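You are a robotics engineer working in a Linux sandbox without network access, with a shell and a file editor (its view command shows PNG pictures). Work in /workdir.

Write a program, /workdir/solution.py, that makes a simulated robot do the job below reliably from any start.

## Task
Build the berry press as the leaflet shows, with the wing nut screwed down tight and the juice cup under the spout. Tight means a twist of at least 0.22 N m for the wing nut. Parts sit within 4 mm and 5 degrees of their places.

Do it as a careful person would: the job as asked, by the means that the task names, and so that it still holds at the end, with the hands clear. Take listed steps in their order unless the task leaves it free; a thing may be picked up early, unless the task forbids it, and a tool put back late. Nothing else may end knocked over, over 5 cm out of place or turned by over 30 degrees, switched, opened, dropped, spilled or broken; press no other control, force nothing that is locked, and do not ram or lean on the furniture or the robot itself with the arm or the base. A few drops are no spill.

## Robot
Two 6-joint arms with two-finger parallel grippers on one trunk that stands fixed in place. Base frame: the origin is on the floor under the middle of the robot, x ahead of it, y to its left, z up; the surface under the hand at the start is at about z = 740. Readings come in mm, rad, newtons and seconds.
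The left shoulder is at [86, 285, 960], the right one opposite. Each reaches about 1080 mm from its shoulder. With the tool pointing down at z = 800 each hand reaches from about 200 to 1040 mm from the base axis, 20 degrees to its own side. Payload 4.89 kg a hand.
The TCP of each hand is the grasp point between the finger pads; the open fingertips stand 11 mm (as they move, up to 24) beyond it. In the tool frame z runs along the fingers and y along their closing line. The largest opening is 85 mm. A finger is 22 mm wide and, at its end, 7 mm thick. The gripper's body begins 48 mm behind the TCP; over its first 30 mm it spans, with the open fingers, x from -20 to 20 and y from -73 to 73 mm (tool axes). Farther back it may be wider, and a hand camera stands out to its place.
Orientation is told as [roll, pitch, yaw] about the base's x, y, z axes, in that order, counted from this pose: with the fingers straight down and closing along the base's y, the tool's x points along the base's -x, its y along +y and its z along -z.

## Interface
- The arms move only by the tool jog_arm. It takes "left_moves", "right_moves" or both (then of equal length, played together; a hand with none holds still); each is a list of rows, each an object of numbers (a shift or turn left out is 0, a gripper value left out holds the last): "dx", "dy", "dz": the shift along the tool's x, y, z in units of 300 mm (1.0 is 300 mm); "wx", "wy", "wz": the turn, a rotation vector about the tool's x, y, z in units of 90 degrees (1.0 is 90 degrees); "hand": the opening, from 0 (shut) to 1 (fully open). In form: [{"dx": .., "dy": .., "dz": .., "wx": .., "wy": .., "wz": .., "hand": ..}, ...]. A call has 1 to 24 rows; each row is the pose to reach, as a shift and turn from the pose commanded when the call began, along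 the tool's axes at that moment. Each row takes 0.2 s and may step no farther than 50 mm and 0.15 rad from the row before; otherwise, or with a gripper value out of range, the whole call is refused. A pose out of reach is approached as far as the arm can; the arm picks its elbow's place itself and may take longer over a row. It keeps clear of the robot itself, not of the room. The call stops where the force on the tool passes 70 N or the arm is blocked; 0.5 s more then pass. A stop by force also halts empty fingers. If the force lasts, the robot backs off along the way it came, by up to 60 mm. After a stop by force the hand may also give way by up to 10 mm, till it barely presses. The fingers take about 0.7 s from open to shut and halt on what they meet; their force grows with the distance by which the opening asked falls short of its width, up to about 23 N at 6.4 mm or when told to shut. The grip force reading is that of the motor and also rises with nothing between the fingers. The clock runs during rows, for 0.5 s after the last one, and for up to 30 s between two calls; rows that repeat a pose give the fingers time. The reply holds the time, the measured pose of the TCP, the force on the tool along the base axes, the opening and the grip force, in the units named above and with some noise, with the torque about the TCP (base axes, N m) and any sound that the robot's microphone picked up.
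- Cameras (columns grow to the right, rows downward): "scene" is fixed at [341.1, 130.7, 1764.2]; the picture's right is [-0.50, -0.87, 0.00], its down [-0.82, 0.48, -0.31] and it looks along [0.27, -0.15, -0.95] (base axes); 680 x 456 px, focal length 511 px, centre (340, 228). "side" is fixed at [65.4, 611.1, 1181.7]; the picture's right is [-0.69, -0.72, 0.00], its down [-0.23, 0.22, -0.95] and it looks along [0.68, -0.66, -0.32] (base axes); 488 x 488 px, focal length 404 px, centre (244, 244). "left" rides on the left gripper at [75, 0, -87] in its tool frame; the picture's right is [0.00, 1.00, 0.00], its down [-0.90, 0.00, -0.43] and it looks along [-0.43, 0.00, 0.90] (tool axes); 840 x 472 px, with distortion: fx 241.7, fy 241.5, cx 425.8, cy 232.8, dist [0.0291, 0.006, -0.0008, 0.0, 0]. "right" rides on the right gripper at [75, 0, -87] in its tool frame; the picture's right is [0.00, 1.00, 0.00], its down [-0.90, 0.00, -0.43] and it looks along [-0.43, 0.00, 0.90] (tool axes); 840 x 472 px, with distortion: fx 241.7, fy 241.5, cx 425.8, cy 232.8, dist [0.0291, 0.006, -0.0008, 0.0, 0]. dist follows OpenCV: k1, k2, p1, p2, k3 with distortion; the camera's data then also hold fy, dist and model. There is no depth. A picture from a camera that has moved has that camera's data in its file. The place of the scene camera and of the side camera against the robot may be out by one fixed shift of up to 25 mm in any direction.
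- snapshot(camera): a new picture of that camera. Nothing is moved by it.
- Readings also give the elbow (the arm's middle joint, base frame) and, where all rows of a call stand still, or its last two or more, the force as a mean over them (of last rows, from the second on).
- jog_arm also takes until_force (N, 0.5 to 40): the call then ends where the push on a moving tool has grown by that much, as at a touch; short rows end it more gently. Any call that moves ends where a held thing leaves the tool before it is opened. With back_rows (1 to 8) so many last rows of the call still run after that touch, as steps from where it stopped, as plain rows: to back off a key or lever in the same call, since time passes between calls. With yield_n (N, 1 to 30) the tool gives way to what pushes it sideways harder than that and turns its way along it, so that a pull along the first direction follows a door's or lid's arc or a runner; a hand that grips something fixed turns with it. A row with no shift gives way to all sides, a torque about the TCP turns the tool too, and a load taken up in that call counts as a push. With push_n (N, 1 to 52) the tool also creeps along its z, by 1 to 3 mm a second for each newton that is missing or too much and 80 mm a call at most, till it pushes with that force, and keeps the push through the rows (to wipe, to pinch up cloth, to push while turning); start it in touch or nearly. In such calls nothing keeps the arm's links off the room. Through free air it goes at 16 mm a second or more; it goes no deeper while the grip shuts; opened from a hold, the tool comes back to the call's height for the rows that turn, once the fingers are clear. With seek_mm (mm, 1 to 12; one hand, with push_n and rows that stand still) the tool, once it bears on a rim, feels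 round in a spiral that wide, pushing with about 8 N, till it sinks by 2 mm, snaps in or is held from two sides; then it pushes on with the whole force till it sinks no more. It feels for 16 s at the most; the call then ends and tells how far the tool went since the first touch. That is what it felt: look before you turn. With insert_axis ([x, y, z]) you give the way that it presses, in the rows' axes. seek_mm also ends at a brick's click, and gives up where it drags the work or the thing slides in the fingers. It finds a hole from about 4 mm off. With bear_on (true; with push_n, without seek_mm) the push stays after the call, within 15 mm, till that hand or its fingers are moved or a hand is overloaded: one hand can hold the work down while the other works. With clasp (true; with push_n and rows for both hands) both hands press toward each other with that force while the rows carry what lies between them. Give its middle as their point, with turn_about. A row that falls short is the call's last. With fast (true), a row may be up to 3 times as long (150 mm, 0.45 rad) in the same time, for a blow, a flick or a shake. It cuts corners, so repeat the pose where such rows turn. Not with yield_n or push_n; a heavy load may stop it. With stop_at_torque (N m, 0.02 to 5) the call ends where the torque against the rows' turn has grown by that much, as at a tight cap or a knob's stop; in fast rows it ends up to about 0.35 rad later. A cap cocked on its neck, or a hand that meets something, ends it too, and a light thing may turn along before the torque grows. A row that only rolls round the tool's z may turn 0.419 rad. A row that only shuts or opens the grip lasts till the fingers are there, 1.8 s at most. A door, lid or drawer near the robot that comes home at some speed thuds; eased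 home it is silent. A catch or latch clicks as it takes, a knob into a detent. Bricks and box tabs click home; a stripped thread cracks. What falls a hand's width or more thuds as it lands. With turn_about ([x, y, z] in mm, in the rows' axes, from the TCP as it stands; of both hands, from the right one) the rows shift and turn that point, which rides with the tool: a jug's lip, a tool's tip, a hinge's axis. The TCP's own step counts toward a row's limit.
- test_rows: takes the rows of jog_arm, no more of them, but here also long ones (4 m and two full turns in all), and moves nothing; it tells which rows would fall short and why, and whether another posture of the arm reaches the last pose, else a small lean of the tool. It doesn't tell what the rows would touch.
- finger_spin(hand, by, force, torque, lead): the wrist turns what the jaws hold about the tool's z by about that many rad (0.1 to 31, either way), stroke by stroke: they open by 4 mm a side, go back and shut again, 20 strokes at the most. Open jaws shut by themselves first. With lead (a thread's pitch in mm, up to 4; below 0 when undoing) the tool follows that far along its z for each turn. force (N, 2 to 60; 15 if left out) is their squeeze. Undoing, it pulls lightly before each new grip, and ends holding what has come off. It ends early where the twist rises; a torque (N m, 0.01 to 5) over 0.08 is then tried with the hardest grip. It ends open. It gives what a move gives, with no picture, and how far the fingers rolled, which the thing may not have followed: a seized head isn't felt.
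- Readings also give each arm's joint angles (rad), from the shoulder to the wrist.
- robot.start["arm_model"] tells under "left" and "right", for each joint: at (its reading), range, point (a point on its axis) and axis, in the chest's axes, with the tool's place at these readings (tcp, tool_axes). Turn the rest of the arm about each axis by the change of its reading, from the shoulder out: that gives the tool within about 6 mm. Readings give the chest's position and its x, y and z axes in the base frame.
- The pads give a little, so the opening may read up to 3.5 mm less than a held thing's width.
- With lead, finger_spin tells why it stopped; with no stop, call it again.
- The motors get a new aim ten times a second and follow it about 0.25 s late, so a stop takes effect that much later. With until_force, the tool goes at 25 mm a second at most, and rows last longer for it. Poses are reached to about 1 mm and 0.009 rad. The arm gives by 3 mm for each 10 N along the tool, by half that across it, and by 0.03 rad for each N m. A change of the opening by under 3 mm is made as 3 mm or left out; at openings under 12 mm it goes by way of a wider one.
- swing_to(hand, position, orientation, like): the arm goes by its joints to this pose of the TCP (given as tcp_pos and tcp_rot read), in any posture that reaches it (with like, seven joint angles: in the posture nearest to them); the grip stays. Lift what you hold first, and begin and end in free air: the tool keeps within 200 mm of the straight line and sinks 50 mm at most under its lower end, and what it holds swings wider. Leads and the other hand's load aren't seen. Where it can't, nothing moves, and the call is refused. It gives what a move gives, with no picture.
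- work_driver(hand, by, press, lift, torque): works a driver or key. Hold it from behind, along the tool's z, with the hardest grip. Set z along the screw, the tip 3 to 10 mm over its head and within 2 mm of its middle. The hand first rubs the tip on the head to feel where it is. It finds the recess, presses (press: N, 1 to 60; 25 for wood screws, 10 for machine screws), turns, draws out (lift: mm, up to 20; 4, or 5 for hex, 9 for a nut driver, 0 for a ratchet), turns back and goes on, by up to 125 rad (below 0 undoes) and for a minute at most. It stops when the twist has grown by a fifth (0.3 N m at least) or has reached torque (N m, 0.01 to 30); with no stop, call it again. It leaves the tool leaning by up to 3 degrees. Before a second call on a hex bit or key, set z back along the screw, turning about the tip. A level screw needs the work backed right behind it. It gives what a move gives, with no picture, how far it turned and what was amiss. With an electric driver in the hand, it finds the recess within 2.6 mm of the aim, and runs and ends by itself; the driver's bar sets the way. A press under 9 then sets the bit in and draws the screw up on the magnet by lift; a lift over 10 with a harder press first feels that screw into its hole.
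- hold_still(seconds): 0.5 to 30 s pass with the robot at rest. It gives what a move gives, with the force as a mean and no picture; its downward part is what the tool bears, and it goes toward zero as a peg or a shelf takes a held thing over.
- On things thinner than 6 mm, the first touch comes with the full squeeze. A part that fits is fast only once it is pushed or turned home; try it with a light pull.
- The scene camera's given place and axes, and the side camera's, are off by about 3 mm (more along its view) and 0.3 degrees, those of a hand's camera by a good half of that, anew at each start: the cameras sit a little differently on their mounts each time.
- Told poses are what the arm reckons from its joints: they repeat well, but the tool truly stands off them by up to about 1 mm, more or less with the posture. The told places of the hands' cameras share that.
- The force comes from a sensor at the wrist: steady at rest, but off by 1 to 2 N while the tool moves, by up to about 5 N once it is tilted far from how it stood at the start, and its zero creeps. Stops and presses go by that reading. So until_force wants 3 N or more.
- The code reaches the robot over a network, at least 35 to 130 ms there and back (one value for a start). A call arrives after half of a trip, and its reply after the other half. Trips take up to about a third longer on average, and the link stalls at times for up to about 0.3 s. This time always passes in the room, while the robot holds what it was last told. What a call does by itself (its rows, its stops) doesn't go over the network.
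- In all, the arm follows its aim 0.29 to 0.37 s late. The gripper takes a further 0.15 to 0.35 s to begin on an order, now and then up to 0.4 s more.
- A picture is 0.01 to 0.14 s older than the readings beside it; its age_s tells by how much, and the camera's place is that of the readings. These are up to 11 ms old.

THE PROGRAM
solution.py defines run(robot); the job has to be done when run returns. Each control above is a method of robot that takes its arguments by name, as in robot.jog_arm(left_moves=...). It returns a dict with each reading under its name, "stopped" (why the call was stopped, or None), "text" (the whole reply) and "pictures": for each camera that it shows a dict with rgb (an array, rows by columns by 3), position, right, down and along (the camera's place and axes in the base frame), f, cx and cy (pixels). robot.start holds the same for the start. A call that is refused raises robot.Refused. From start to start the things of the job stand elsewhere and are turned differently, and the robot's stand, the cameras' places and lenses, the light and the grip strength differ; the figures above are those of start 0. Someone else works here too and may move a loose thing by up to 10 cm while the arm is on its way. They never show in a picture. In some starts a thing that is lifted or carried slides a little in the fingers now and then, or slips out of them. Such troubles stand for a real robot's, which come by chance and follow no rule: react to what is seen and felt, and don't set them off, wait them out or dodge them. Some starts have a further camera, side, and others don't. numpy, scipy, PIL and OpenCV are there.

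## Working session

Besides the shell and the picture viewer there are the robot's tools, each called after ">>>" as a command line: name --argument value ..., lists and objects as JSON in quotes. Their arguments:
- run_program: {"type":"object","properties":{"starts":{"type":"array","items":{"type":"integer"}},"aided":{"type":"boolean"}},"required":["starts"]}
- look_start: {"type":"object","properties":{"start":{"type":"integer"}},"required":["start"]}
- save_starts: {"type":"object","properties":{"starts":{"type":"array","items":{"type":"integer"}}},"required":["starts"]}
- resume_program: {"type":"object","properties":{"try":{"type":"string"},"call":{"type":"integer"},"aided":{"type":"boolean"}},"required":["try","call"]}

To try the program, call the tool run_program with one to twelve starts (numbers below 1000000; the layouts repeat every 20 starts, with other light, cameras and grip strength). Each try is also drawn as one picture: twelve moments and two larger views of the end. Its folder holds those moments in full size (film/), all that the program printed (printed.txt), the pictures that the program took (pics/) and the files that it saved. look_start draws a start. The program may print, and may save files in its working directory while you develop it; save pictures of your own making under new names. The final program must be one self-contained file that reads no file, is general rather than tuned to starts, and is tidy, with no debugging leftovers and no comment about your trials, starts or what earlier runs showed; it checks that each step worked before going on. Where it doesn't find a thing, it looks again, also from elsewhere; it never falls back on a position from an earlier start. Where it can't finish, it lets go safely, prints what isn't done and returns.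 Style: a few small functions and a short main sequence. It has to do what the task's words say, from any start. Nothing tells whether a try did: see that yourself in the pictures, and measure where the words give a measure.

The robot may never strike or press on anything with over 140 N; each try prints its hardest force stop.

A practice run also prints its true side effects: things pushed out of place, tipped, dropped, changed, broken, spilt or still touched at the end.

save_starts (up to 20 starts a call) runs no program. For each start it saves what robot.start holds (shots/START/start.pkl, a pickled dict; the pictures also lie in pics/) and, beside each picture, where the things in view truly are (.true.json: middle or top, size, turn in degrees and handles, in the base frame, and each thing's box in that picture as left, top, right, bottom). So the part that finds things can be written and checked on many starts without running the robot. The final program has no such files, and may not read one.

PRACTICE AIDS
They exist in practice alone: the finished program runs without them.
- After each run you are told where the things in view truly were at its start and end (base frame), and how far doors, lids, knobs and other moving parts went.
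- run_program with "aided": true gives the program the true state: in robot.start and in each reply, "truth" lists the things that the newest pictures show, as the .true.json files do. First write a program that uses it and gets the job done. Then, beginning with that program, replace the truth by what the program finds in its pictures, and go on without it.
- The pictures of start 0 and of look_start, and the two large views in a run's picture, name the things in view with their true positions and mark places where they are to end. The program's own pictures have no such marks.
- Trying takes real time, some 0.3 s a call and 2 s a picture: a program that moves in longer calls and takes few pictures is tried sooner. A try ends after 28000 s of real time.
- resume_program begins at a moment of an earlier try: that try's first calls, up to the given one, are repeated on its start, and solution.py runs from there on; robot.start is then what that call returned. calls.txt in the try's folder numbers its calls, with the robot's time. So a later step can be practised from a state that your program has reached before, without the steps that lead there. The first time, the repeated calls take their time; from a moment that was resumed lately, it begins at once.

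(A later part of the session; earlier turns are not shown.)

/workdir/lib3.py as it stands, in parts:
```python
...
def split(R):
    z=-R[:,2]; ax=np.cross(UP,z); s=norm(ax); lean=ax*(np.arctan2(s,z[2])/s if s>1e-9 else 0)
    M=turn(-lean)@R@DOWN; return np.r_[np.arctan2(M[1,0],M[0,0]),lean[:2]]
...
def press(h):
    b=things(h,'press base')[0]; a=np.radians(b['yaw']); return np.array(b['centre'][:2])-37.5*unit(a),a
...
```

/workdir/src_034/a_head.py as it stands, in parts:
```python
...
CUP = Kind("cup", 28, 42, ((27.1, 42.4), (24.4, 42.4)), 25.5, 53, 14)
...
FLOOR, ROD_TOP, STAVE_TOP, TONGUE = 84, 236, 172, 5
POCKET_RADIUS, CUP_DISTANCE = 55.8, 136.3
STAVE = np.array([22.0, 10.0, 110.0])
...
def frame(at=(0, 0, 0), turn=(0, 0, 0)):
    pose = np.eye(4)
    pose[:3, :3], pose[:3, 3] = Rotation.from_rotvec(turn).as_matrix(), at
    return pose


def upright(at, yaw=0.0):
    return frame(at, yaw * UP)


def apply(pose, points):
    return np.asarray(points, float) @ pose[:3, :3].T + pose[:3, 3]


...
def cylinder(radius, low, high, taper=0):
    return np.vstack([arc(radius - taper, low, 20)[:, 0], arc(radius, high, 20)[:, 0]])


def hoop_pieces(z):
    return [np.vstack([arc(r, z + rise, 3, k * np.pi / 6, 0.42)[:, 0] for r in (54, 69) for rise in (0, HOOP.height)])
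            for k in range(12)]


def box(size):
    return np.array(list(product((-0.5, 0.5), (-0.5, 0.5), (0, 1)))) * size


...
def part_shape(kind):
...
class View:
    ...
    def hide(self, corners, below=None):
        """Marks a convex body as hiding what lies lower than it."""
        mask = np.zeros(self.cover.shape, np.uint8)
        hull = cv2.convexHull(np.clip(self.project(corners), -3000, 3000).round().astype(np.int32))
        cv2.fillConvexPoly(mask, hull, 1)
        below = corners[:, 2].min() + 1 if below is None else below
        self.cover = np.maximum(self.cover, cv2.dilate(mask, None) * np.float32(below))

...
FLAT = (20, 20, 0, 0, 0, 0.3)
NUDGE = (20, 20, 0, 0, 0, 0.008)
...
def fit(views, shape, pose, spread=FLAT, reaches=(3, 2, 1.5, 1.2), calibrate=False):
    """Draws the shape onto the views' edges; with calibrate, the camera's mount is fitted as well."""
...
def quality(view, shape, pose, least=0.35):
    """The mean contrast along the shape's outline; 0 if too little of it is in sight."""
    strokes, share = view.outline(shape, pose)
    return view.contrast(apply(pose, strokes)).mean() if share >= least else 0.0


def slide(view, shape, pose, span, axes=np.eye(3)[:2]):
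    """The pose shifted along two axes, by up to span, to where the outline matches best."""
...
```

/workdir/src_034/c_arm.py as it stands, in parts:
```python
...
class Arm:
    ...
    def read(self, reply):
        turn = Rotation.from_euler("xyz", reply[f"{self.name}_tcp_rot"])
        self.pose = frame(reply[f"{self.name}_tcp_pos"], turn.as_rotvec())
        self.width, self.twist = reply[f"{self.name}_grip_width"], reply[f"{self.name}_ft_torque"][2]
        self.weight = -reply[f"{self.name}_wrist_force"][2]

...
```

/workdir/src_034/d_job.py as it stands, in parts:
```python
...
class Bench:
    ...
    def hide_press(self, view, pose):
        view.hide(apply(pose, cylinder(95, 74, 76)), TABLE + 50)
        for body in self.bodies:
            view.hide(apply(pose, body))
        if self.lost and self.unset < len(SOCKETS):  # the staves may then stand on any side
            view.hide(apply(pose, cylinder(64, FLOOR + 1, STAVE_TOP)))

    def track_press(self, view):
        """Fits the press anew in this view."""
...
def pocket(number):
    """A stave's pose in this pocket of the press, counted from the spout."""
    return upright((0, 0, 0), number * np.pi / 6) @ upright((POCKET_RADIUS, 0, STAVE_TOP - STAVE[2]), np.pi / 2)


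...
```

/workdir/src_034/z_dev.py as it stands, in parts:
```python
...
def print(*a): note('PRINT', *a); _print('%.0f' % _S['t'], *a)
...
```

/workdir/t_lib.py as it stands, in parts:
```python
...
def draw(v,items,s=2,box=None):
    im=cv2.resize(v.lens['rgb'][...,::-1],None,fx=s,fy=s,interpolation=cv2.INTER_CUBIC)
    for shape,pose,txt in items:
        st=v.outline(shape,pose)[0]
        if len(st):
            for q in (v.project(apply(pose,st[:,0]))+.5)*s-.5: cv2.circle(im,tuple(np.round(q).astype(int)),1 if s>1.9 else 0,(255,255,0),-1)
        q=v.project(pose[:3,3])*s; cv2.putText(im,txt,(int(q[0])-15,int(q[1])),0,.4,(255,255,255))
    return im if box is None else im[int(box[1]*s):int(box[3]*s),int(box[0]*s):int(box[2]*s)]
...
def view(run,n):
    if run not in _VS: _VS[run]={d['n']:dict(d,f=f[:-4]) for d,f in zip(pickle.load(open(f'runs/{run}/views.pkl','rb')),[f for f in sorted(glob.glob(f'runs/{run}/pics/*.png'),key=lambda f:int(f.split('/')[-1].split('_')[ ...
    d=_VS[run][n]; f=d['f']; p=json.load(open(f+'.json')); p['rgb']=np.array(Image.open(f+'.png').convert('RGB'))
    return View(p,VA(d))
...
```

View /workdir/runs/034_start165/film.png

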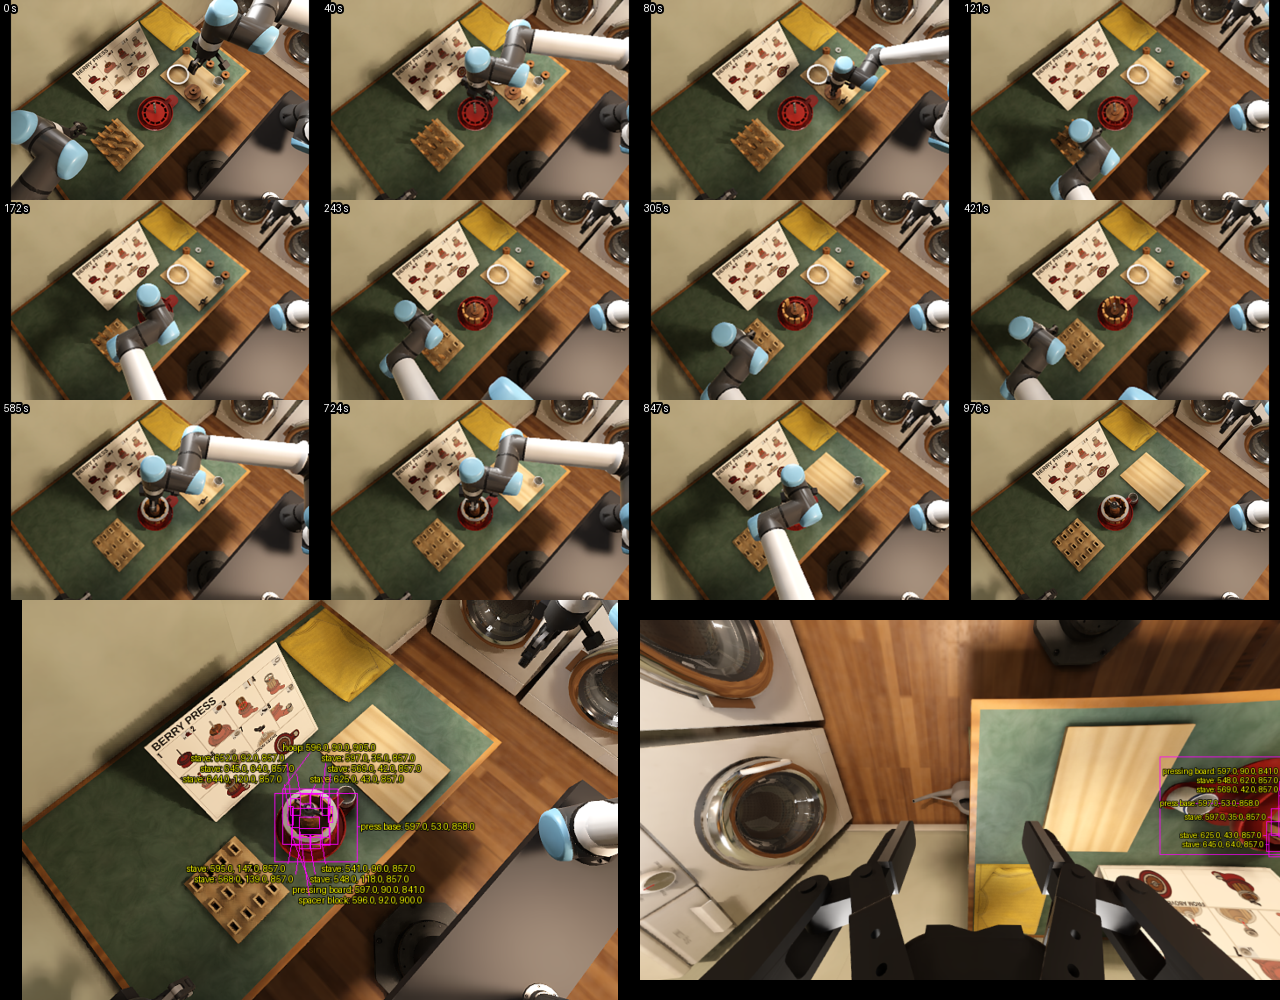

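```bash
cd /workdir; ls runs/034_start165 runs/034_start165/film; cat > t57.py <<'E'
import sys,glob,re,numpy as np
def nums(l): return [float(x) for x in re.findall(r'-?\d+\.\d+',l.split('[')[1])[:4]]
rows=[]
for run in sys.argv[1:]:
  for d in sorted(glob.glob(f'runs/{run}_start*')):
    N=open(d+'/notes.txt').read().split('\n')
    if 'is built' not in N[-2]: continue
    fits=[l for l in N if ' fit ' in l]; pr=[l for l in fits if 'press_' in l]
    a,b,c=nums(pr[-1]),nums(pr[-2]),nums(pr[-3]); cup=nums(fits[-1])
    R=np.array([[np.cos(a[3]),np.sin(a[3])],[-np.sin(a[3]),np.cos(a[3])]])
    off=R@(np.array(cup[:2])-a[:2])-(136.3,0)
    rel=[l for l in N if 'release' in l][-1]; arm='R' if ' right ' in [l for l in N if ' ! ' in l][-1] else 'L'
    def goal(p): return np.array(p[:2])+136.3*np.array([np.cos(p[3]),np.sin(p[3])])
    rows.append(np.r_[off,R@(goal(b)-goal(a)),R@(goal(c)-goal(a)),R@(cup[:2]-goal(b))])
    print(d[5:],arm,'cup-final',off.round(1),'goal(load)-goal(final)',rows[-1][2:4].round(1),'goal(prev)-goal(final)',rows[-1][4:6].round(1),'cup-goal(load)',rows[-1][6:].round(1))
print(np.mean(rows,0).round(2),np.std(rows,0).round(2))
E
python3 t57.py 033 034
```

```text
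runs/034_start165:
calls.txt
film
film.png
notes.txt
pics
printed.txt
solution.py
trace.pkl
views.pkl

runs/034_start165/film:
00_0s.png
01_40s.png
02_80s.png
03_121s.png
04_172s.png
05_243s.png
06_305s.png
07_421s.png
08_585s.png
09_724s.png
10_847s.png
11_976s.png
033_start143 R cup-final [ 0.7 -0.5] goal(load)-goal(final) [ 0.2 -0.4] goal(prev)-goal(final) [ 0.5 -0.5] cup-goal(load) [ 0.5 -0.2]
033_start148 R cup-final [-0.3 -0.1] goal(load)-goal(final) [ 0.1 -0.9] goal(prev)-goal(final) [-0.5 -2.1] cup-goal(load) [-0.3  0.8]
033_start149 R cup-final [-0.  -2.1] goal(load)-goal(final) [-0.3 -0.7] goal(prev)-goal(final) [-2.3  0. ] cup-goal(load) [ 0.3 -1.4]
033_start150 R cup-final [ 0.4 -0.5] goal(load)-goal(final) [ 0.1 -0.6] goal(prev)-goal(final) [-0.6 -0.7] cup-goal(load) [0.3 0.1]
033_start151 R cup-final [ 0.3 -0.4] goal(load)-goal(final) [-0.3 -0.6] goal(prev)-goal(final) [-1.2 -0.2] cup-goal(load) [0.6 0.2]
033_start152 R cup-final [-0.3 -1.1] goal(load)-goal(final) [ 0.2 -0.5] goal(prev)-goal(final) [-0.1  1.4] cup-goal(load) [-0.5 -0.7]
033_start153 R cup-final [0.8 0.6] goal(load)-goal(final) [-0.  -0.1] goal(prev)-goal(final) [-1.  -3.1] cup-goal(load) [0.8 0.7]
033_start154 R cup-final [-0.9 -0.4] goal(load)-goal(final) [-0.4 -0.1] goal(prev)-goal(final) [-0.7 -0.1] cup-goal(load) [-0.5 -0.3]
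033_start155 R cup-final [0.2 0.2] goal(load)-goal(final) [ 0.2 -0.1] goal(prev)-goal(final) [0.2 1.9] cup-goal(load) [0.  0.3]
033_start156 R cup-final [0.4 0.2] goal(load)-goal(final) [ 0.4 -0.5] goal(prev)-goal(final) [ 0.3 -1.7] cup-goal(load) [0.  0.7]
033_start157 R cup-final [-0.2  0.7] goal(load)-goal(final) [0.1 0.3] goal(prev)-goal(final) [-2.3 -0.4] cup-goal(load) [-0.3  0.4]
034_start158 R cup-final [ 0.2 -0.3] goal(load)-goal(final) [ 0.3 -0.5] goal(prev)-goal(final) [-1.  -2.2] cup-goal(load) [-0.1  0.2]
034_start159 R cup-final [ 1.8 -0.5] goal(load)-goal(final) [ 1.1 -0.9] goal(prev)-goal(final) [-1.1 -0.6] cup-goal(load) [0.7 0.4]
034_start160 R cup-final [-0.1  0.1] goal(load)-goal(final) [0.5 0.3] goal(prev)-goal(final) [-1.1  1. ] cup-goal(load) [-0.6 -0.2]
034_start161 R cup-final [ 1.5 -0.4] goal(load)-goal(final) [ 1.2 -0.5] goal(prev)-goal(final) [ 0.9 -2.2] cup-goal(load) [0.3 0. ]
034_start162 R cup-final [-0.4 -0.5] goal(load)-goal(final) [-0.4  0.1] goal(prev)-goal(final) [-1.   0.9] cup-goal(load) [ 0.1 -0.6]
034_start163 R cup-final [-0.5 -0.1] goal(load)-goal(final) [-0.4 -0.3] goal(prev)-goal(final) [-0.4 -1.4] cup-goal(load) [-0.1  0.1]
034_start164 R cup-final [2.2 1.2] goal(load)-goal(final) [1.1 0.2] goal(prev)-goal(final) [-0.2 -1.3] cup-goal(load) [1.1 1. ]
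034_start165 R cup-final [ 2.7 -0.7] goal(load)-goal(final) [ 2.1 -1.1] goal(prev)-goal(final) [ 1.6 -3.9] cup-goal(load) [0.6 0.5]
034_start166 R cup-final [ 0.7 -0.2] goal(load)-goal(final) [ 0.8 -0.3] goal(prev)-goal(final) [ 0.1 -0. ] cup-goal(load) [-0.1  0.1]
034_start167 R cup-final [2.5 0.5] goal(load)-goal(final) [ 1.8 -0.1] goal(prev)-goal(final) [-0.9 -1. ] cup-goal(load) [0.7 0.6]
034_start168 R cup-final [ 1.4 -0.8] goal(load)-goal(final) [-0.8 -0.1] goal(prev)-goal(final) [-1.6 -2.4] cup-goal(load) [ 2.2 -0.6]
034_start169 R cup-final [1.2 0.3] goal(load)-goal(final) [ 0.5 -0.3] goal(prev)-goal(final) [-0.8 -2.1] cup-goal(load) [0.7 0.6]
[ 0.62 -0.22  0.35 -0.33 -0.58 -0.9   0.27  0.11] [0.97 0.65 0.71 0.37 0.91 1.44 0.62 0.55]
```

```bash
cd /workdir; cat t_lib.py; cat t50.py; diff src_033/d_job.py src/d_job.py | head -60
```

```text
import sys,time,pickle,glob; sys.path.insert(0,'/workdir')
for f in sorted(glob.glob('/workdir/src/[a-f]_*.py')): exec(open(f).read())
from vt import grid
class FA:
    def __init__(s,p):
        s.pose=frame(p['tcp'][0],Rotation.from_matrix(p['tcp'][1]@np.diag([-1.,1,-1])).as_rotvec()); s.width=p.get('width',85); s.mount=np.eye(4)
def mk(p): return View(p,FA(p))
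def draw(v,items,s=2,box=None):
    im=cv2.resize(v.lens['rgb'][...,::-1],None,fx=s,fy=s,interpolation=cv2.INTER_CUBIC)
    for shape,pose,txt in items:
        st=v.outline(shape,pose)[0]
        if len(st):
            for q in (v.project(apply(pose,st[:,0]))+.5)*s-.5: cv2.circle(im,tuple(np.round(q).astype(int)),1 if s>1.9 else 0,(255,255,0),-1)
        q=v.project(pose[:3,3])*s; cv2.putText(im,txt,(int(q[0])-15,int(q[1])),0,.4,(255,255,255))
    return im if box is None else im[int(box[1]*s):int(box[3]*s),int(box[0]*s):int(box[2]*s)]
import json
from PIL import Image
class VA:
    def __init__(s,d): s.pose,s.width,s.mount,s.load=d['pose'],d['width'],d['mount'],d['load']
_VS={}
def view(run,n):
    if run not in _VS: _VS[run]={d['n']:dict(d,f=f[:-4]) for d,f in zip(pickle.load(open(f'runs/{run}/views.pkl','rb')),[f for f in sorted(glob.glob(f'runs/{run}/pics/*.png'),key=lambda f:int(f.split('/')[-1].split('_')[0])) if '/000_' not in f])}
    d=_VS[run][n]; f=d['f']; p=json.load(open(f+'.json')); p['rgb']=np.array(Image.open(f+'.png').convert('RGB'))
    return View(p,VA(d))
def fp(x): return None if x is None else '[%.1f %.1f %.1f y%.3f t%.3f,%.3f]' % (*x[:3, 3], yaw_of(x), *tilt_of(x)[:2])
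def raw(run,n,s=1,box=None): return draw(view(run,n),[],s,box)
exec(open('t40.py').read().split("if __name__")[0])
Q=[]
for run in sorted(glob.glob('runs/029_start*')+glob.glob('runs/03[03]_start*'))[int(sys.argv[1])::2]:
    run=run[5:]; cur_p=None; out=[]
    if run=='030_start152': continue
    for b,n,q,cur in press_views(run):
        old=b.press
        if cur_p is None: cur_p=first=old
        v=view(run,n); b.press=cur_p
        if v.arm.load[2,3]!=0:
            h=v.tool@v.arm.load
            if len(cur)==1: v.hide(apply(h,box(STAVE+2)))
            elif cur and cur[0]=='hoop':
                for piece in hoop_pieces(0): v.hide(apply(h,piece))
            else:
                k=([k for k in KINDS if k.name==' '.join(cur[:-1])]+[CUP])[0]; v.hide(apply(h,cylinder(k.radius+1,0,k.height)))
        try: b.track_press(v); q2=quality(v,press_shape,b.press,.1)
        except Trouble: q2=0; b.lost=False
        cur_p=b.press; out.append((q,q2,apart(old,cur_p),abs(wrap(yaw_of(old)-yaw_of(first))),abs(wrap(yaw_of(cur_p)-yaw_of(first)))))
    o=np.array(out); print(run,'minq old %.2f new %.2f | mean %.3f %.3f | max diff %.1f | yaw dev old %.3f new %.3f'%(o[:,0].min(),o[:,1].min(),o[:,0].mean(),o[:,1].mean(),o[:,2].max(),o[:,3].max(),o[:,4].max()))
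64c64,65
<         pose = best_fit(view, press_shape, [fit([view], press_shape, self.press)], 0.5)
---
>         guesses = [self.press, slide(view, press_shape, self.press, 5)]
>         pose = best_fit(view, press_shape, [fit([view], press_shape, guess, NUDGE) for guess in guesses], 0.5)
223c224
<     if apart(now, pose) > 5:
---
>     if apart(top_of(kind, now), top_of(kind, pose)) > 5:
341,342c342,343
< def see_seated(view, kind, goal):
<     """Tells whether the part is seen to sit on the rod at this goal."""
---
> def see_on_rod(view, kind, goal):
>     """The pose of a part that sits on the rod at about the goal's height; None if it is not seen there."""
345c346
<     turns = np.arange(-0.32, 0.33, 0.08) if kind is NUT else [0]
---
>     turns = np.arange(0, np.pi, 0.07) if kind is NUT else [0]
347,351c348,351
<     guess = max(guesses, key=lambda pose: quality(view, shape, pose, 0.15))
<     pose = fit([view], shape, guess, (1, 1, 2, 0.03, 0.03, 0.05 * (kind is NUT)))
<     pose = best_fit(view, shape, [pose], 0.42 if kind is NUT else 0.46)
<     return (pose is not None and apart(pose, goal) < 3 and abs(pose - goal)[2, 3] < 4 + kind.radius / 15
<             and norm(tilt_of(pose)) < 0.08)
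---
>     guesses.sort(key=lambda pose: quality(view, shape, pose, 0.15))
>     poses = [fit([view], shape, guess, (1, 1, 2, 0.03, 0.03, 0.05 * (kind is NUT))) for guess in guesses[-2:]]
>     pose = best_fit(view, shape, poses, 0.35 if kind is NUT else 0.45)
>     return pose if pose is not None and apart(pose, goal) < 3 and norm(tilt_of(pose)) < 0.08 else None
354c354,355
< def seated(bench, kind, seat):
---
> def sightings(bench, kind, seat):
>     """The part's poses on the rod, from view after view."""
356,359c357,365
<         if see_seated(view, kind, upright(bench.place(0, 0, seat), yaw_of(bench.arm.parted))):
<             top = seat + kind.rings[0][1]
<             bench.bodies += hoop_pieces(seat) if kind is HOOP else [cylinder(kind.foot + 1, seat, top)]
<             return True
---
>         pose = see_on_rod(view, kind, frame(bench.place(0, 0, seat)))
>         if pose is not None:
>             yield pose
> 
> 
> def seated(bench, kind, seat):
>     if any(abs(pose[2, 3] - TABLE - seat) < 4 + kind.radius / 15 for pose in sightings(bench, kind, seat)):
>         bench.bodies += hoop_pieces(seat) if kind is HOOP else [cylinder(kind.foot + 1, seat, seat + kind.rings[0][1])]
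>         return True
507d512
<     arm.parted = bench.arm.parted
509c514,516
<     next(bench.overlooks())
---
>     nut = next(sightings(bench, NUT, SEAT_NUT + 3), None)
>     if nut is None:
>         raise Trouble("the nut is not seen on the rod")
511c518
<     yaw = last + (yaw_of(arm.parted) - last - 0.2) % np.pi + 0.2
```

```bash
cd /workdir; cat > t58.py <<'E'
exec(open('t_lib.py').read())
import re
def nums(l,k=1): return [float(x) for x in re.findall(r'-?\d+\.\d+',l.split('[')[k])[:4]]
def P(a): return upright(a[:3],a[3])
class Bn(Bench):
    def __init__(s):
        s.lost=False; s.unset=0
        s.bodies=[cylinder(6, FLOOR, ROD_TOP),cylinder(49.8,84,118)]+[apply(pocket(n) @ frame((0, 0, 22)), box(STAVE + (2, 2, -22))) for n in range(12)]+hoop_pieces(156)+[cylinder(25,118,202),cylinder(20,202,212),cylinder(14,222,242)]
res={}
ims=[]
for run in sys.argv[1:]:
  for d in sorted(glob.glob(f'runs/{run}_start*')):
    N=open(d+'/notes.txt').read().split('\n')
    if 'is built' not in N[-2]: continue
    ref=P(nums([l for l in N if 'mounts' in l][0],3))
    pr=[l for l in N if ' fit ' in l and 'press_' in l]
    prev=P(nums(pr[-3])); out=[]
    for idx in (-2,-1):
        n=int(pr[idx].split()[0]); v=view(d[5:],n); b=Bn(); b.press=prev
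        if idx==-2: v.hide(apply(v.tool@v.arm.load,cylinder(29,0,42)))
        b.hide_press(v,prev)
        sl=slide(v,press_shape,prev,5)
        o={'flat':fit([v],press_shape,prev),'nudge':fit([v],press_shape,prev,NUDGE),'slide':fit([v],press_shape,sl,NUDGE),'fromref':fit([v],press_shape,ref,NUDGE,(1.5,1.2))}
        o['best']=max([o['nudge'],o['slide']],key=lambda p:quality(v,press_shape,p,.1))
        o['best+flat']=fit([v],press_shape,o['best'],FLAT,(1.5,1.2))
        s=''
        for k,p in o.items():
            e=apply(inv(ref)@p,(136.3,0,0))[:2]-(136.3,0); res.setdefault((idx,k),[]).append(e)
            s+=' %s %5.1f %5.1f q%.2f'%(k[:5],*e,quality(v,press_shape,p,.1))
        print(d[-3:],idx,s)
        if d[-3:] in('165','167') and '034' in d: ims.append(draw(v,[(press_shape,o['best'],'')],2))
        prev=o['best']
for k,e in res.items(): print(k,np.mean(e,0).round(2),np.std(e,0).round(2),norm(e,axis=1).max().round(1))
cv2.imwrite('v/o.png',np.vstack(ims[:2]))
E
python3 t58.py 033 034
```

```text
143 -2  flat   1.5  -1.2 q0.75 nudge   1.7  -1.3 q0.73 slide   1.4  -1.2 q0.80 fromr   0.4  -1.1 q0.83 best   1.4  -1.2 q0.80 best+   1.4  -1.1 q0.81
143 -1  flat   1.1  -0.9 q0.72 nudge   1.2  -0.9 q0.71 slide   0.6  -0.9 q0.72 fromr   0.2  -0.6 q0.71 best   0.6  -0.9 q0.72 best+   0.9  -0.8 q0.72
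148 -2  flat  -0.1   0.8 q0.77 nudge  -0.1   0.8 q0.77 slide   0.5   0.8 q0.76 fromr   0.0   0.8 q0.77 best  -0.1   0.8 q0.77 best+  -0.1   0.8 q0.77
148 -1  flat  -0.1   1.7 q0.72 nudge  -0.1   1.7 q0.71 slide  -0.1   1.7 q0.71 fromr   0.1   1.1 q0.70 best  -0.1   1.7 q0.71 best+  -0.1   1.7 q0.71
149 -2  flat  -0.6   1.4 q0.87 nudge  -0.6   1.4 q0.87 slide  -0.2   1.2 q0.87 fromr   0.3   1.0 q0.87 best  -0.6   1.4 q0.87 best+  -0.5   1.4 q0.87
149 -1  flat  -0.4   2.0 q0.81 nudge  -0.3   1.9 q0.81 slide  -0.3   1.9 q0.82 fromr  -0.1  -0.0 q0.80 best  -0.3   1.9 q0.82 best+  -0.3   1.9 q0.81
150 -2  flat   1.2   0.3 q0.83 nudge   1.2   0.2 q0.82 slide   1.1   0.2 q0.83 fromr   0.7   0.2 q0.84 best   1.1   0.2 q0.83 best+   1.2   0.3 q0.83
150 -1  flat   1.1   0.9 q0.77 nudge   1.0   0.8 q0.77 slide  -0.5   1.1 q0.78 fromr  -0.2   0.9 q0.78 best  -0.5   1.1 q0.78 best+  -0.7   1.3 q0.78
151 -2  flat   0.6   0.1 q0.82 nudge   0.7   0.1 q0.82 slide  -0.2   0.2 q0.81 fromr  -0.1   0.2 q0.81 best   0.7   0.1 q0.82 best+   0.9   0.1 q0.82
151 -1  flat   1.0   0.6 q0.74 nudge   1.1   0.6 q0.74 slide  -0.2   0.8 q0.75 fromr   0.4   0.6 q0.75 best  -0.2   0.8 q0.75 best+  -0.0   0.9 q0.75
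152 -2  flat   0.9  -0.1 q0.86 nudge   0.7   0.1 q0.86 slide   0.0   0.1 q0.87 fromr   0.1   0.1 q0.87 best   0.0   0.1 q0.87 best+   0.2   0.0 q0.87
152 -1  flat  -0.2   0.5 q0.84 nudge  -0.2   0.5 q0.84 slide  -0.5   0.6 q0.84 fromr  -0.0   0.4 q0.84 best  -0.5   0.6 q0.84 best+  -0.5   0.6 q0.84
153 -2  flat  -0.1   0.6 q0.79 nudge  -0.1   0.5 q0.79 slide   0.9   0.5 q0.80 fromr  -0.1   0.6 q0.79 best   0.9   0.5 q0.80 best+   0.9   0.5 q0.80
153 -1  flat   0.6   0.8 q0.73 nudge   0.6   0.7 q0.73 slide   0.4   0.6 q0.73 fromr  -0.1   0.5 q0.73 best   0.4   0.6 q0.73 best+   0.6   0.7 q0.73
154 -2  flat   1.0   1.6 q0.85 nudge   1.0   1.6 q0.85 slide   1.0   1.6 q0.85 fromr  -0.0   1.3 q0.81 best   1.0   1.6 q0.85 best+   1.1   1.6 q0.85
154 -1  flat   1.4   1.8 q0.73 nudge   1.4   1.9 q0.73 slide   1.3   2.1 q0.73 fromr  -0.2   0.9 q0.70 best   1.3   2.1 q0.73 best+   1.2   2.1 q0.73
155 -2  flat   1.0   1.0 q0.84 nudge   1.0   1.0 q0.83 slide   0.5   1.0 q0.84 fromr   0.9   0.9 q0.83 best   0.5   1.0 q0.84 best+   0.6   1.0 q0.84
155 -1  flat   0.6   1.1 q0.79 nudge   0.6   1.2 q0.79 slide  -0.4   1.7 q0.81 fromr   0.7   0.9 q0.76 best  -0.4   1.7 q0.81 best+  -0.4   1.8 q0.81
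156 -2  flat   1.1   1.4 q0.83 nudge   1.1   1.5 q0.84 slide   0.7   1.5 q0.86 fromr   0.8   1.5 q0.85 best   0.7   1.5 q0.86 best+   0.7   1.5 q0.86
156 -1  flat   0.8   1.9 q0.81 nudge   0.7   1.9 q0.81 slide   0.7   1.9 q0.81 fromr   0.2   0.9 q0.80 best   0.7   1.9 q0.81 best+   0.8   1.9 q0.81
157 -2  flat   1.6   1.4 q0.79 nudge   1.7   1.5 q0.78 slide   1.5   1.6 q0.82 fromr   1.3   1.3 q0.81 best   1.5   1.6 q0.82 best+   1.4   1.4 q0.81
157 -1  flat   1.6   1.1 q0.70 nudge   1.6   1.4 q0.71 slide   1.7   2.1 q0.70 fromr  -0.0   0.8 q0.67 best   1.6   1.4 q0.71 best+   1.7   1.2 q0.70
158 -2  flat   0.9   0.3 q0.89 nudge   0.8   0.4 q0.89 slide   0.8   0.4 q0.89 fromr   0.7   0.4 q0.89 best   0.8   0.4 q0.89 best+   0.9   0.3 q0.89
158 -1  flat   0.7   0.9 q0.82 nudge   0.7   0.9 q0.82 slide  -2.1   1.3 q0.82 fromr   0.4   0.6 q0.82 best   0.7   0.9 q0.82 best+   0.8   1.3 q0.81
159 -2  flat   0.4   0.6 q0.86 nudge   0.4   0.6 q0.86 slide   0.6   0.6 q0.86 fromr   0.3   0.6 q0.86 best   0.4   0.6 q0.86 best+   0.6   0.6 q0.86
159 -1  flat   0.7   0.9 q0.81 nudge   0.7   0.9 q0.81 slide  -0.9   1.6 q0.83 fromr  -0.5   0.8 q0.82 best  -0.9   1.6 q0.83 best+  -1.0   1.6 q0.83
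160 -2  flat   0.0   0.3 q0.86 nudge  -0.0   0.3 q0.86 slide   0.0   0.3 q0.86 fromr   0.2   0.3 q0.86 best  -0.0   0.3 q0.86 best+   0.3   0.4 q0.86
160 -1  flat  -0.3   0.5 q0.82 nudge  -0.3   0.3 q0.82 slide  -0.5   0.1 q0.82 fromr  -0.2  -0.0 q0.82 best  -0.5   0.1 q0.82 best+  -0.4  -0.0 q0.82
161 -2  flat   1.4   0.8 q0.85 nudge   1.4   0.8 q0.84 slide   1.3   0.8 q0.85 fromr   0.2   1.0 q0.86 best   1.3   0.8 q0.85 best+   1.4   0.8 q0.86
161 -1  flat   0.9   0.9 q0.77 nudge   0.9   0.8 q0.77 slide  -0.3   1.2 q0.79 fromr  -0.2   0.8 q0.78 best  -0.3   1.2 q0.79 best+  -0.2   1.3 q0.78
162 -2  flat   0.7   1.4 q0.87 nudge   0.6   1.5 q0.87 slide   0.6   1.4 q0.87 fromr   0.7   1.4 q0.84 best   0.6   1.4 q0.87 best+   0.7   1.4 q0.87
162 -1  flat   1.0   1.3 q0.80 nudge   1.0   1.4 q0.80 slide   1.1   1.4 q0.80 fromr   0.2   0.9 q0.76 best   1.1   1.4 q0.80 best+   1.1   1.3 q0.80
163 -2  flat   0.4   1.0 q0.87 nudge   0.5   1.1 q0.86 slide   0.1   1.1 q0.87 fromr   0.1   1.0 q0.85 best   0.1   1.1 q0.87 best+   0.3   1.1 q0.87
163 -1  flat   0.6   1.2 q0.77 nudge   0.7   1.4 q0.77 slide  -2.2   1.6 q0.78 fromr   0.9   0.8 q0.75 best  -2.2   1.6 q0.78 best+  -2.1   1.6 q0.77
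164 -2  flat   0.6   0.1 q0.79 nudge   0.6   0.1 q0.79 slide   0.6   0.1 q0.79 fromr   0.6   0.1 q0.79 best   0.6   0.1 q0.79 best+   0.7   0.1 q0.79
164 -1  flat   0.8  -0.1 q0.73 nudge   0.8  -0.0 q0.73 slide  -0.6   0.1 q0.73 fromr  -0.3  -0.0 q0.72 best  -0.6   0.1 q0.73 best+  -0.5   0.1 q0.73
165 -2  flat   1.5  -0.0 q0.86 nudge   1.6  -0.2 q0.82 slide   1.7  -0.2 q0.82 fromr   0.7  -0.1 q0.83 best   1.6  -0.2 q0.82 best+   1.7  -0.2 q0.82
165 -1  flat   1.2   0.4 q0.79 nudge   1.3   0.2 q0.79 slide   0.1   0.7 q0.79 fromr   0.0   0.3 q0.79 best   0.1   0.7 q0.79 best+  -0.2   0.9 q0.79
166 -2  flat   0.7   1.5 q0.78 nudge   0.7   1.6 q0.78 slide   0.7   1.6 q0.78 fromr   0.6   1.5 q0.77 best   0.7   1.6 q0.78 best+   0.8   1.6 q0.78
166 -1  flat   0.3   1.8 q0.78 nudge   0.2   1.9 q0.78 slide  -0.0   1.8 q0.78 fromr  -0.3   1.1 q0.73 best  -0.0   1.8 q0.78 best+   0.2   1.8 q0.78
167 -2  flat   0.1   0.5 q0.79 nudge   0.1   0.5 q0.79 slide   1.0   0.6 q0.79 fromr   0.4   0.6 q0.79 best   1.0   0.6 q0.79 best+   1.0   0.6 q0.79
167 -1  flat   0.9   0.8 q0.72 nudge   0.9   0.8 q0.72 slide  -0.8   0.7 q0.75 fromr  -0.3   0.6 q0.74 best  -0.8   0.7 q0.75 best+  -0.9   0.8 q0.75
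168 -2  flat   0.6   0.9 q0.78 nudge   0.5   0.9 q0.79 slide   0.2   0.8 q0.79 fromr   0.5   0.8 q0.79 best   0.2   0.8 q0.79 best+   0.5   0.8 q0.78
168 -1  flat   0.6   0.9 q0.70 nudge   0.7   0.9 q0.70 slide   0.7   0.8 q0.70 fromr  -0.0   0.9 q0.68 best   0.7   0.9 q0.70 best+   0.8   0.8 q0.70
169 -2  flat   1.5   1.3 q0.83 nudge   1.3   1.1 q0.86 slide   1.3   1.1 q0.85 fromr   0.5   1.0 q0.86 best   1.3   1.1 q0.86 best+   1.3   1.1 q0.84
169 -1  flat   0.8   1.6 q0.77 nudge   0.9   1.6 q0.77 slide   0.8   1.6 q0.77 fromr   0.3   1.1 q0.75 best   0.8   1.6 q0.77 best+   0.8   1.5 q0.77
(-2, 'flat') [0.73 0.69] [0.59 0.66] 2.2
(-2, 'nudge') [0.73 0.69] [0.6  0.69] 2.3
(-2, 'slide') [0.7 0.7] [0.53 0.67] 2.2
(-2, 'fromref') [0.42 0.66] [0.34 0.59] 1.8
(-2, 'best') [0.69 0.7 ] [0.56 0.69] 2.2
(-2, 'best+flat') [0.77 0.7 ] [0.51 0.65] 2.0
(-1, 'flat') [0.68 0.99] [0.52 0.66] 2.3
(-1, 'nudge') [0.7  0.99] [0.51 0.68] 2.3
(-1, 'slide') [-0.09  1.16] [0.92 0.73] 2.7
(-1, 'fromref') [0.04 0.63] [0.32 0.42] 1.2
(-1, 'best') [0.03 1.12] [0.83 0.71] 2.7
(-1, 'best+flat') [0.06 1.14] [0.87 0.69] 2.6
```

View /workdir/v/o.png

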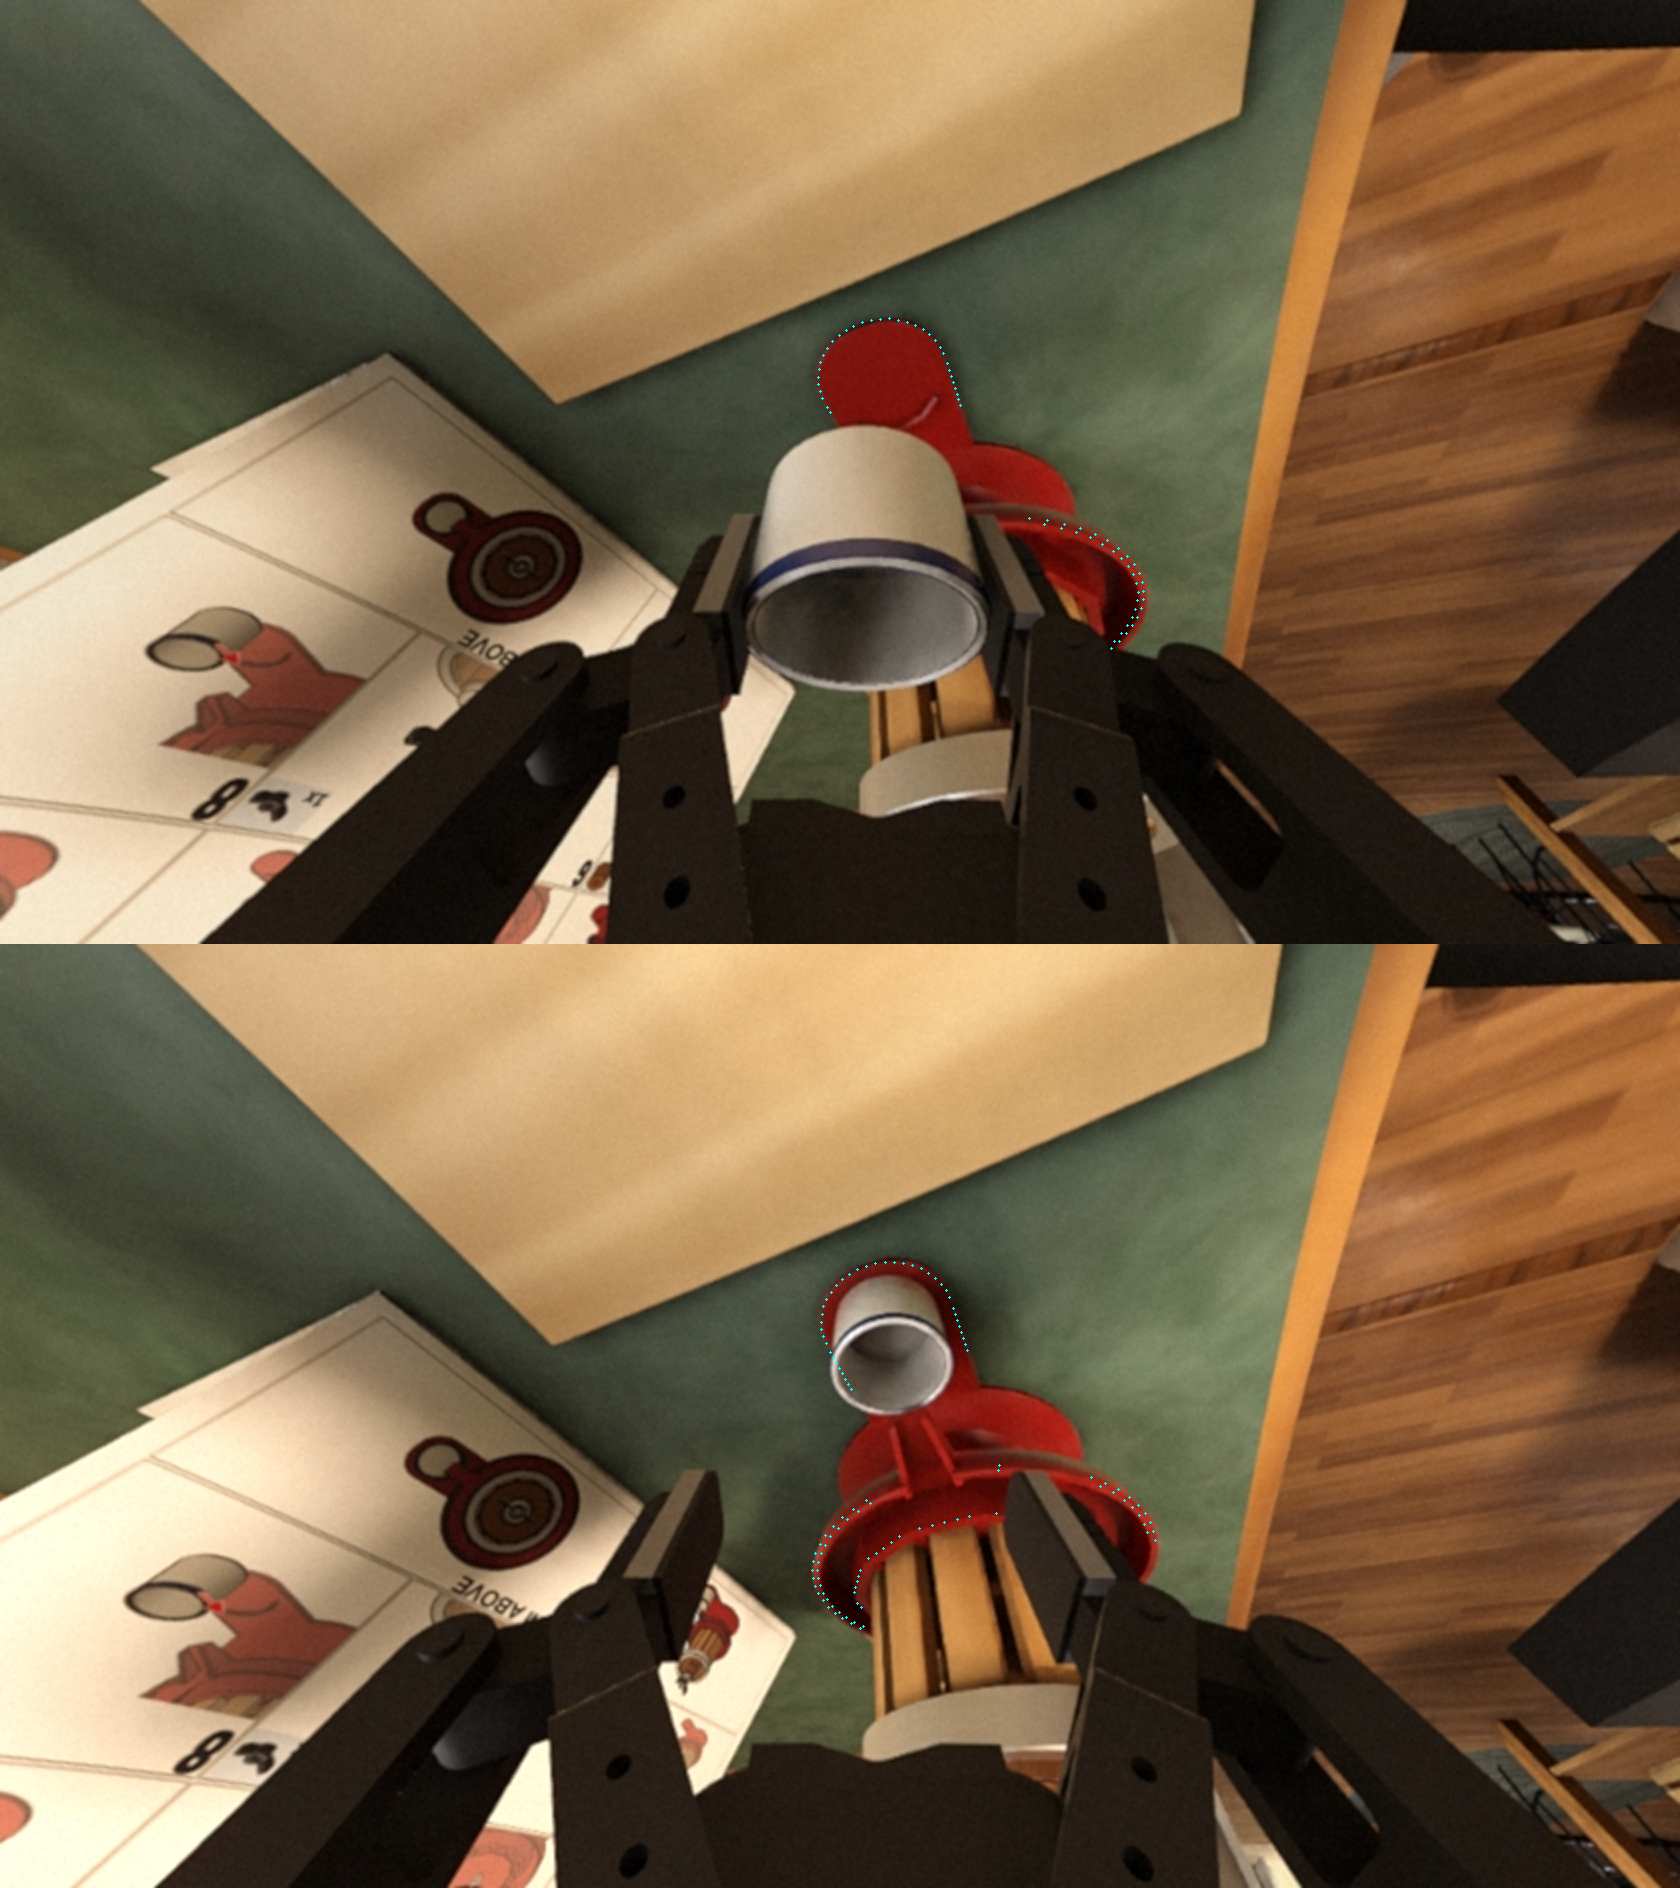

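```bash
cd /workdir; cat > t59.py <<'E'
exec(open('t58.py').read().split("res={}")[0])
res={}
for run in sys.argv[1:]:
  for d in sorted(glob.glob(f'runs/{run}_start*')):
    N=open(d+'/notes.txt').read().split('\n')
    if 'is built' not in N[-2]: continue
    ref=P(nums([l for l in N if 'mounts' in l][0],3))
    pr=[l for l in N if ' fit ' in l and 'press_' in l]
    prev=P(nums(pr[-2])); n=int(pr[-1].split()[0]); s=''
    for mode in ('plain','mask'):
        v=view(d[5:],n); b=Bn(); b.press=prev
        if mode=='mask': v.hide(apply(prev@frame((CUP_DISTANCE,0,0)),cylinder(CUP.radius+1,TONGUE-1,TONGUE+CUP.height)))
        b.track_press(v); goal=b.press@frame((CUP_DISTANCE,0,TONGUE)); shape=part_shape(CUP)
        p=fit([v],shape,slide(v,shape,goal,8)); e=(inv(goal)@p)[:2,3]; res.setdefault(mode,[]).append(e)
        s+=' %s %5.1f %5.1f q%.2f %.2f'%(mode,*e,quality(v,press_shape,b.press,.1),quality(v,shape,p,.1))
    for k,r in (('prev',prev),('ref',ref)):
        e=(inv(r)@p)[:2,3]-(CUP_DISTANCE,0); res.setdefault(k,[]).append(e); s+=' %s %5.1f %5.1f'%(k,*e)
    print(d[-3:],s)
for k,e in res.items(): print(k,np.mean(e,0).round(2),np.std(e,0).round(2),norm(e,axis=1).max().round(1))
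E
python3 t59.py 029 030 033 034
```

```text
124  plain   3.5  -0.1 q0.78 0.93 mask   3.5  -0.3 q0.82 0.93 prev   1.9  -0.4 ref   3.0   0.2
125  plain  -0.2   1.2 q0.76 0.90 mask   0.0   0.7 q0.79 0.90 prev   0.9   1.2 ref   1.3   1.4
126  plain   0.1  -1.4 q0.80 0.94 mask   0.1  -1.4 q0.83 0.93 prev   0.2  -1.4 ref   1.2  -1.1
127  plain   1.9  -1.5 q0.80 0.91 mask   1.9  -1.4 q0.83 0.91 prev   0.3   0.4 ref   1.8   1.0
128  plain   0.7  -0.1 q0.60 0.87 mask   0.3   0.1 q0.63 0.86 prev  -0.2   0.7 ref   2.1   0.5
129  plain   1.5  -1.3 q0.84 0.95 mask   1.5  -1.2 q0.88 0.93 prev   0.6  -0.4 ref   0.6  -0.1
130  plain   2.5  -2.0 q0.84 0.89 mask   2.3  -1.9 q0.87 0.88 prev  -0.3  -0.4 ref   0.9  -0.3
131  plain   3.6  -0.2 q0.83 0.93 mask   3.5  -0.2 q0.87 0.94 prev   0.6   0.8 ref   1.4   1.1
132  plain  -1.2  -0.4 q0.80 0.89 mask  -1.3  -0.4 q0.85 0.89 prev  -0.9  -0.1 ref  -5.1   3.5
133  plain  -0.6   0.0 q0.79 0.93 mask  -0.3   0.1 q0.84 0.93 prev  -0.2  -0.1 ref   0.2   0.2
134  plain   0.2   0.6 q0.71 0.91 mask   1.3   0.1 q0.75 0.91 prev  -0.1   0.8 ref   0.4   1.7
135  plain  -3.3  -1.0 q0.68 0.87 mask  -3.4  -1.0 q0.72 0.87 prev  -0.1   0.3 ref  -2.7   1.4
136  plain   2.3  -0.9 q0.72 0.92 mask   2.3  -1.0 q0.76 0.92 prev   0.5  -0.4 ref   1.6  -0.0
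137  plain   4.3  -0.6 q0.79 0.93 mask   4.3  -0.5 q0.83 0.93 prev   0.8   0.7 ref   2.0   1.1
138  plain   2.6  -2.7 q0.82 0.94 mask   2.7  -2.5 q0.85 0.95 prev  -0.4  -1.1 ref   0.5  -1.0
139  plain   3.0  -0.4 q0.80 0.91 mask   3.0  -0.4 q0.85 0.91 prev   0.8   0.8 ref   2.3   1.8
140  plain   1.1  -0.1 q0.71 0.91 mask   1.2  -0.0 q0.74 0.91 prev   0.5   0.9 ref   1.0  -6.6
141  plain   3.1  -0.9 q0.81 0.93 mask   3.2  -0.9 q0.86 0.94 prev   0.2  -0.2 ref   0.9   0.3
142  plain   2.3  -0.7 q0.84 0.90 mask   2.3  -0.7 q0.87 0.90 prev   1.8  -0.8 ref   3.4  -0.4
144  plain   0.3   0.3 q0.80 0.90 mask   0.1   0.2 q0.84 0.89 prev   0.0   0.1 ref   0.8   0.5
145  plain   0.7  -0.6 q0.76 0.90 mask   0.7  -0.6 q0.79 0.90 prev  -0.8   0.3 ref  -0.6   0.2
146  plain   4.4  -0.5 q0.81 0.93 mask   4.0  -0.6 q0.85 0.93 prev   1.5   0.3 ref   2.8  -0.2
143  plain   1.2  -0.4 q0.72 0.90 mask   1.3  -0.4 q0.76 0.91 prev   0.5  -0.1 ref   2.0  -1.4
148  plain  -0.3  -0.2 q0.71 0.92 mask  -0.3  -0.2 q0.75 0.93 prev  -0.4   0.8 ref  -0.4   1.5
149  plain  -0.1  -2.1 q0.82 0.90 mask  -0.1  -2.1 q0.85 0.92 prev   0.2  -1.4 ref  -0.4  -0.1
150  plain   2.0  -0.8 q0.78 0.95 mask   2.0  -0.8 q0.83 0.93 prev   0.3   0.1 ref   1.5   0.3
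151  plain   1.7  -0.5 q0.75 0.92 mask   1.8  -0.5 q0.78 0.92 prev   0.6   0.2 ref   1.4   0.4
152  plain   0.9  -1.2 q0.84 0.94 mask   0.8  -1.1 q0.87 0.95 prev  -0.6  -0.6 ref   0.3  -0.7
153  plain   2.2   0.0 q0.75 0.93 mask   2.0   0.3 q0.79 0.93 prev   0.9   0.7 ref   0.7   1.3
154  plain   1.0  -0.3 q0.74 0.89 mask   0.8  -0.4 q0.77 0.90 prev  -0.6  -0.3 ref   0.4   1.5
155  plain   0.9  -0.3 q0.79 0.93 mask   3.1  -0.9 q0.84 0.93 prev  -0.0   0.3 ref   1.1   1.1
156  plain   0.4   0.0 q0.81 0.92 mask   0.3   0.0 q0.85 0.93 prev   0.0   0.7 ref   1.2   2.1
157  plain  -0.1  -0.3 q0.71 0.88 mask  -0.2  -0.4 q0.74 0.88 prev  -0.4   0.4 ref   1.4   1.9
158  plain   0.1  -0.1 q0.82 0.93 mask   2.9  -0.8 q0.86 0.93 prev  -0.0   0.2 ref   0.9   0.6
159  plain   1.9  -0.6 q0.83 0.95 mask   1.9  -0.5 q0.87 0.94 prev   0.7   0.4 ref   1.0   1.0
160  plain  -0.1   0.1 q0.82 0.91 mask  -0.1  -0.3 q0.86 0.91 prev  -0.6  -0.2 ref  -0.6   0.2
161  plain   1.6  -0.4 q0.78 0.92 mask   1.5  -0.4 q0.84 0.93 prev   0.4   0.0 ref   1.3   0.9
162  plain  -0.4  -0.5 q0.80 0.91 mask  -0.4  -0.4 q0.84 0.91 prev   0.1  -0.6 ref   0.6   0.9
163  plain   2.2  -0.3 q0.78 0.92 mask   2.4  -0.4 q0.81 0.92 prev  -0.1   0.1 ref   0.2   1.2
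164  plain   2.4   0.9 q0.73 0.93 mask   2.3   1.1 q0.78 0.93 prev   1.1   0.9 ref   1.7   1.0
165  plain   2.7  -0.7 q0.79 0.91 mask   2.4  -0.6 q0.83 0.91 prev   0.5   0.4 ref   2.4   0.1
166  plain   0.6  -0.2 q0.78 0.92 mask   0.6  -0.3 q0.81 0.93 prev  -0.1   0.0 ref   0.6   1.6
167  plain   2.6   0.5 q0.75 0.93 mask   2.4   0.5 q0.78 0.93 prev   0.7   0.5 ref   1.7   1.1
168  plain   1.6  -0.8 q0.70 0.93 mask   1.3  -0.6 q0.73 0.93 prev   2.2  -0.6 ref   2.2   0.2
169  plain   1.1   0.3 q0.77 0.95 mask   1.2   0.3 q0.82 0.95 prev   0.7   0.6 ref   2.0   1.9
plain [ 1.31 -0.47] [1.49 0.73] 4.4
mask [ 1.4 -0.5] [1.49 0.69] 4.3
prev [0.31 0.1 ] [0.69 0.61] 2.3
ref [0.96 0.53] [1.4  1.41] 6.6
```

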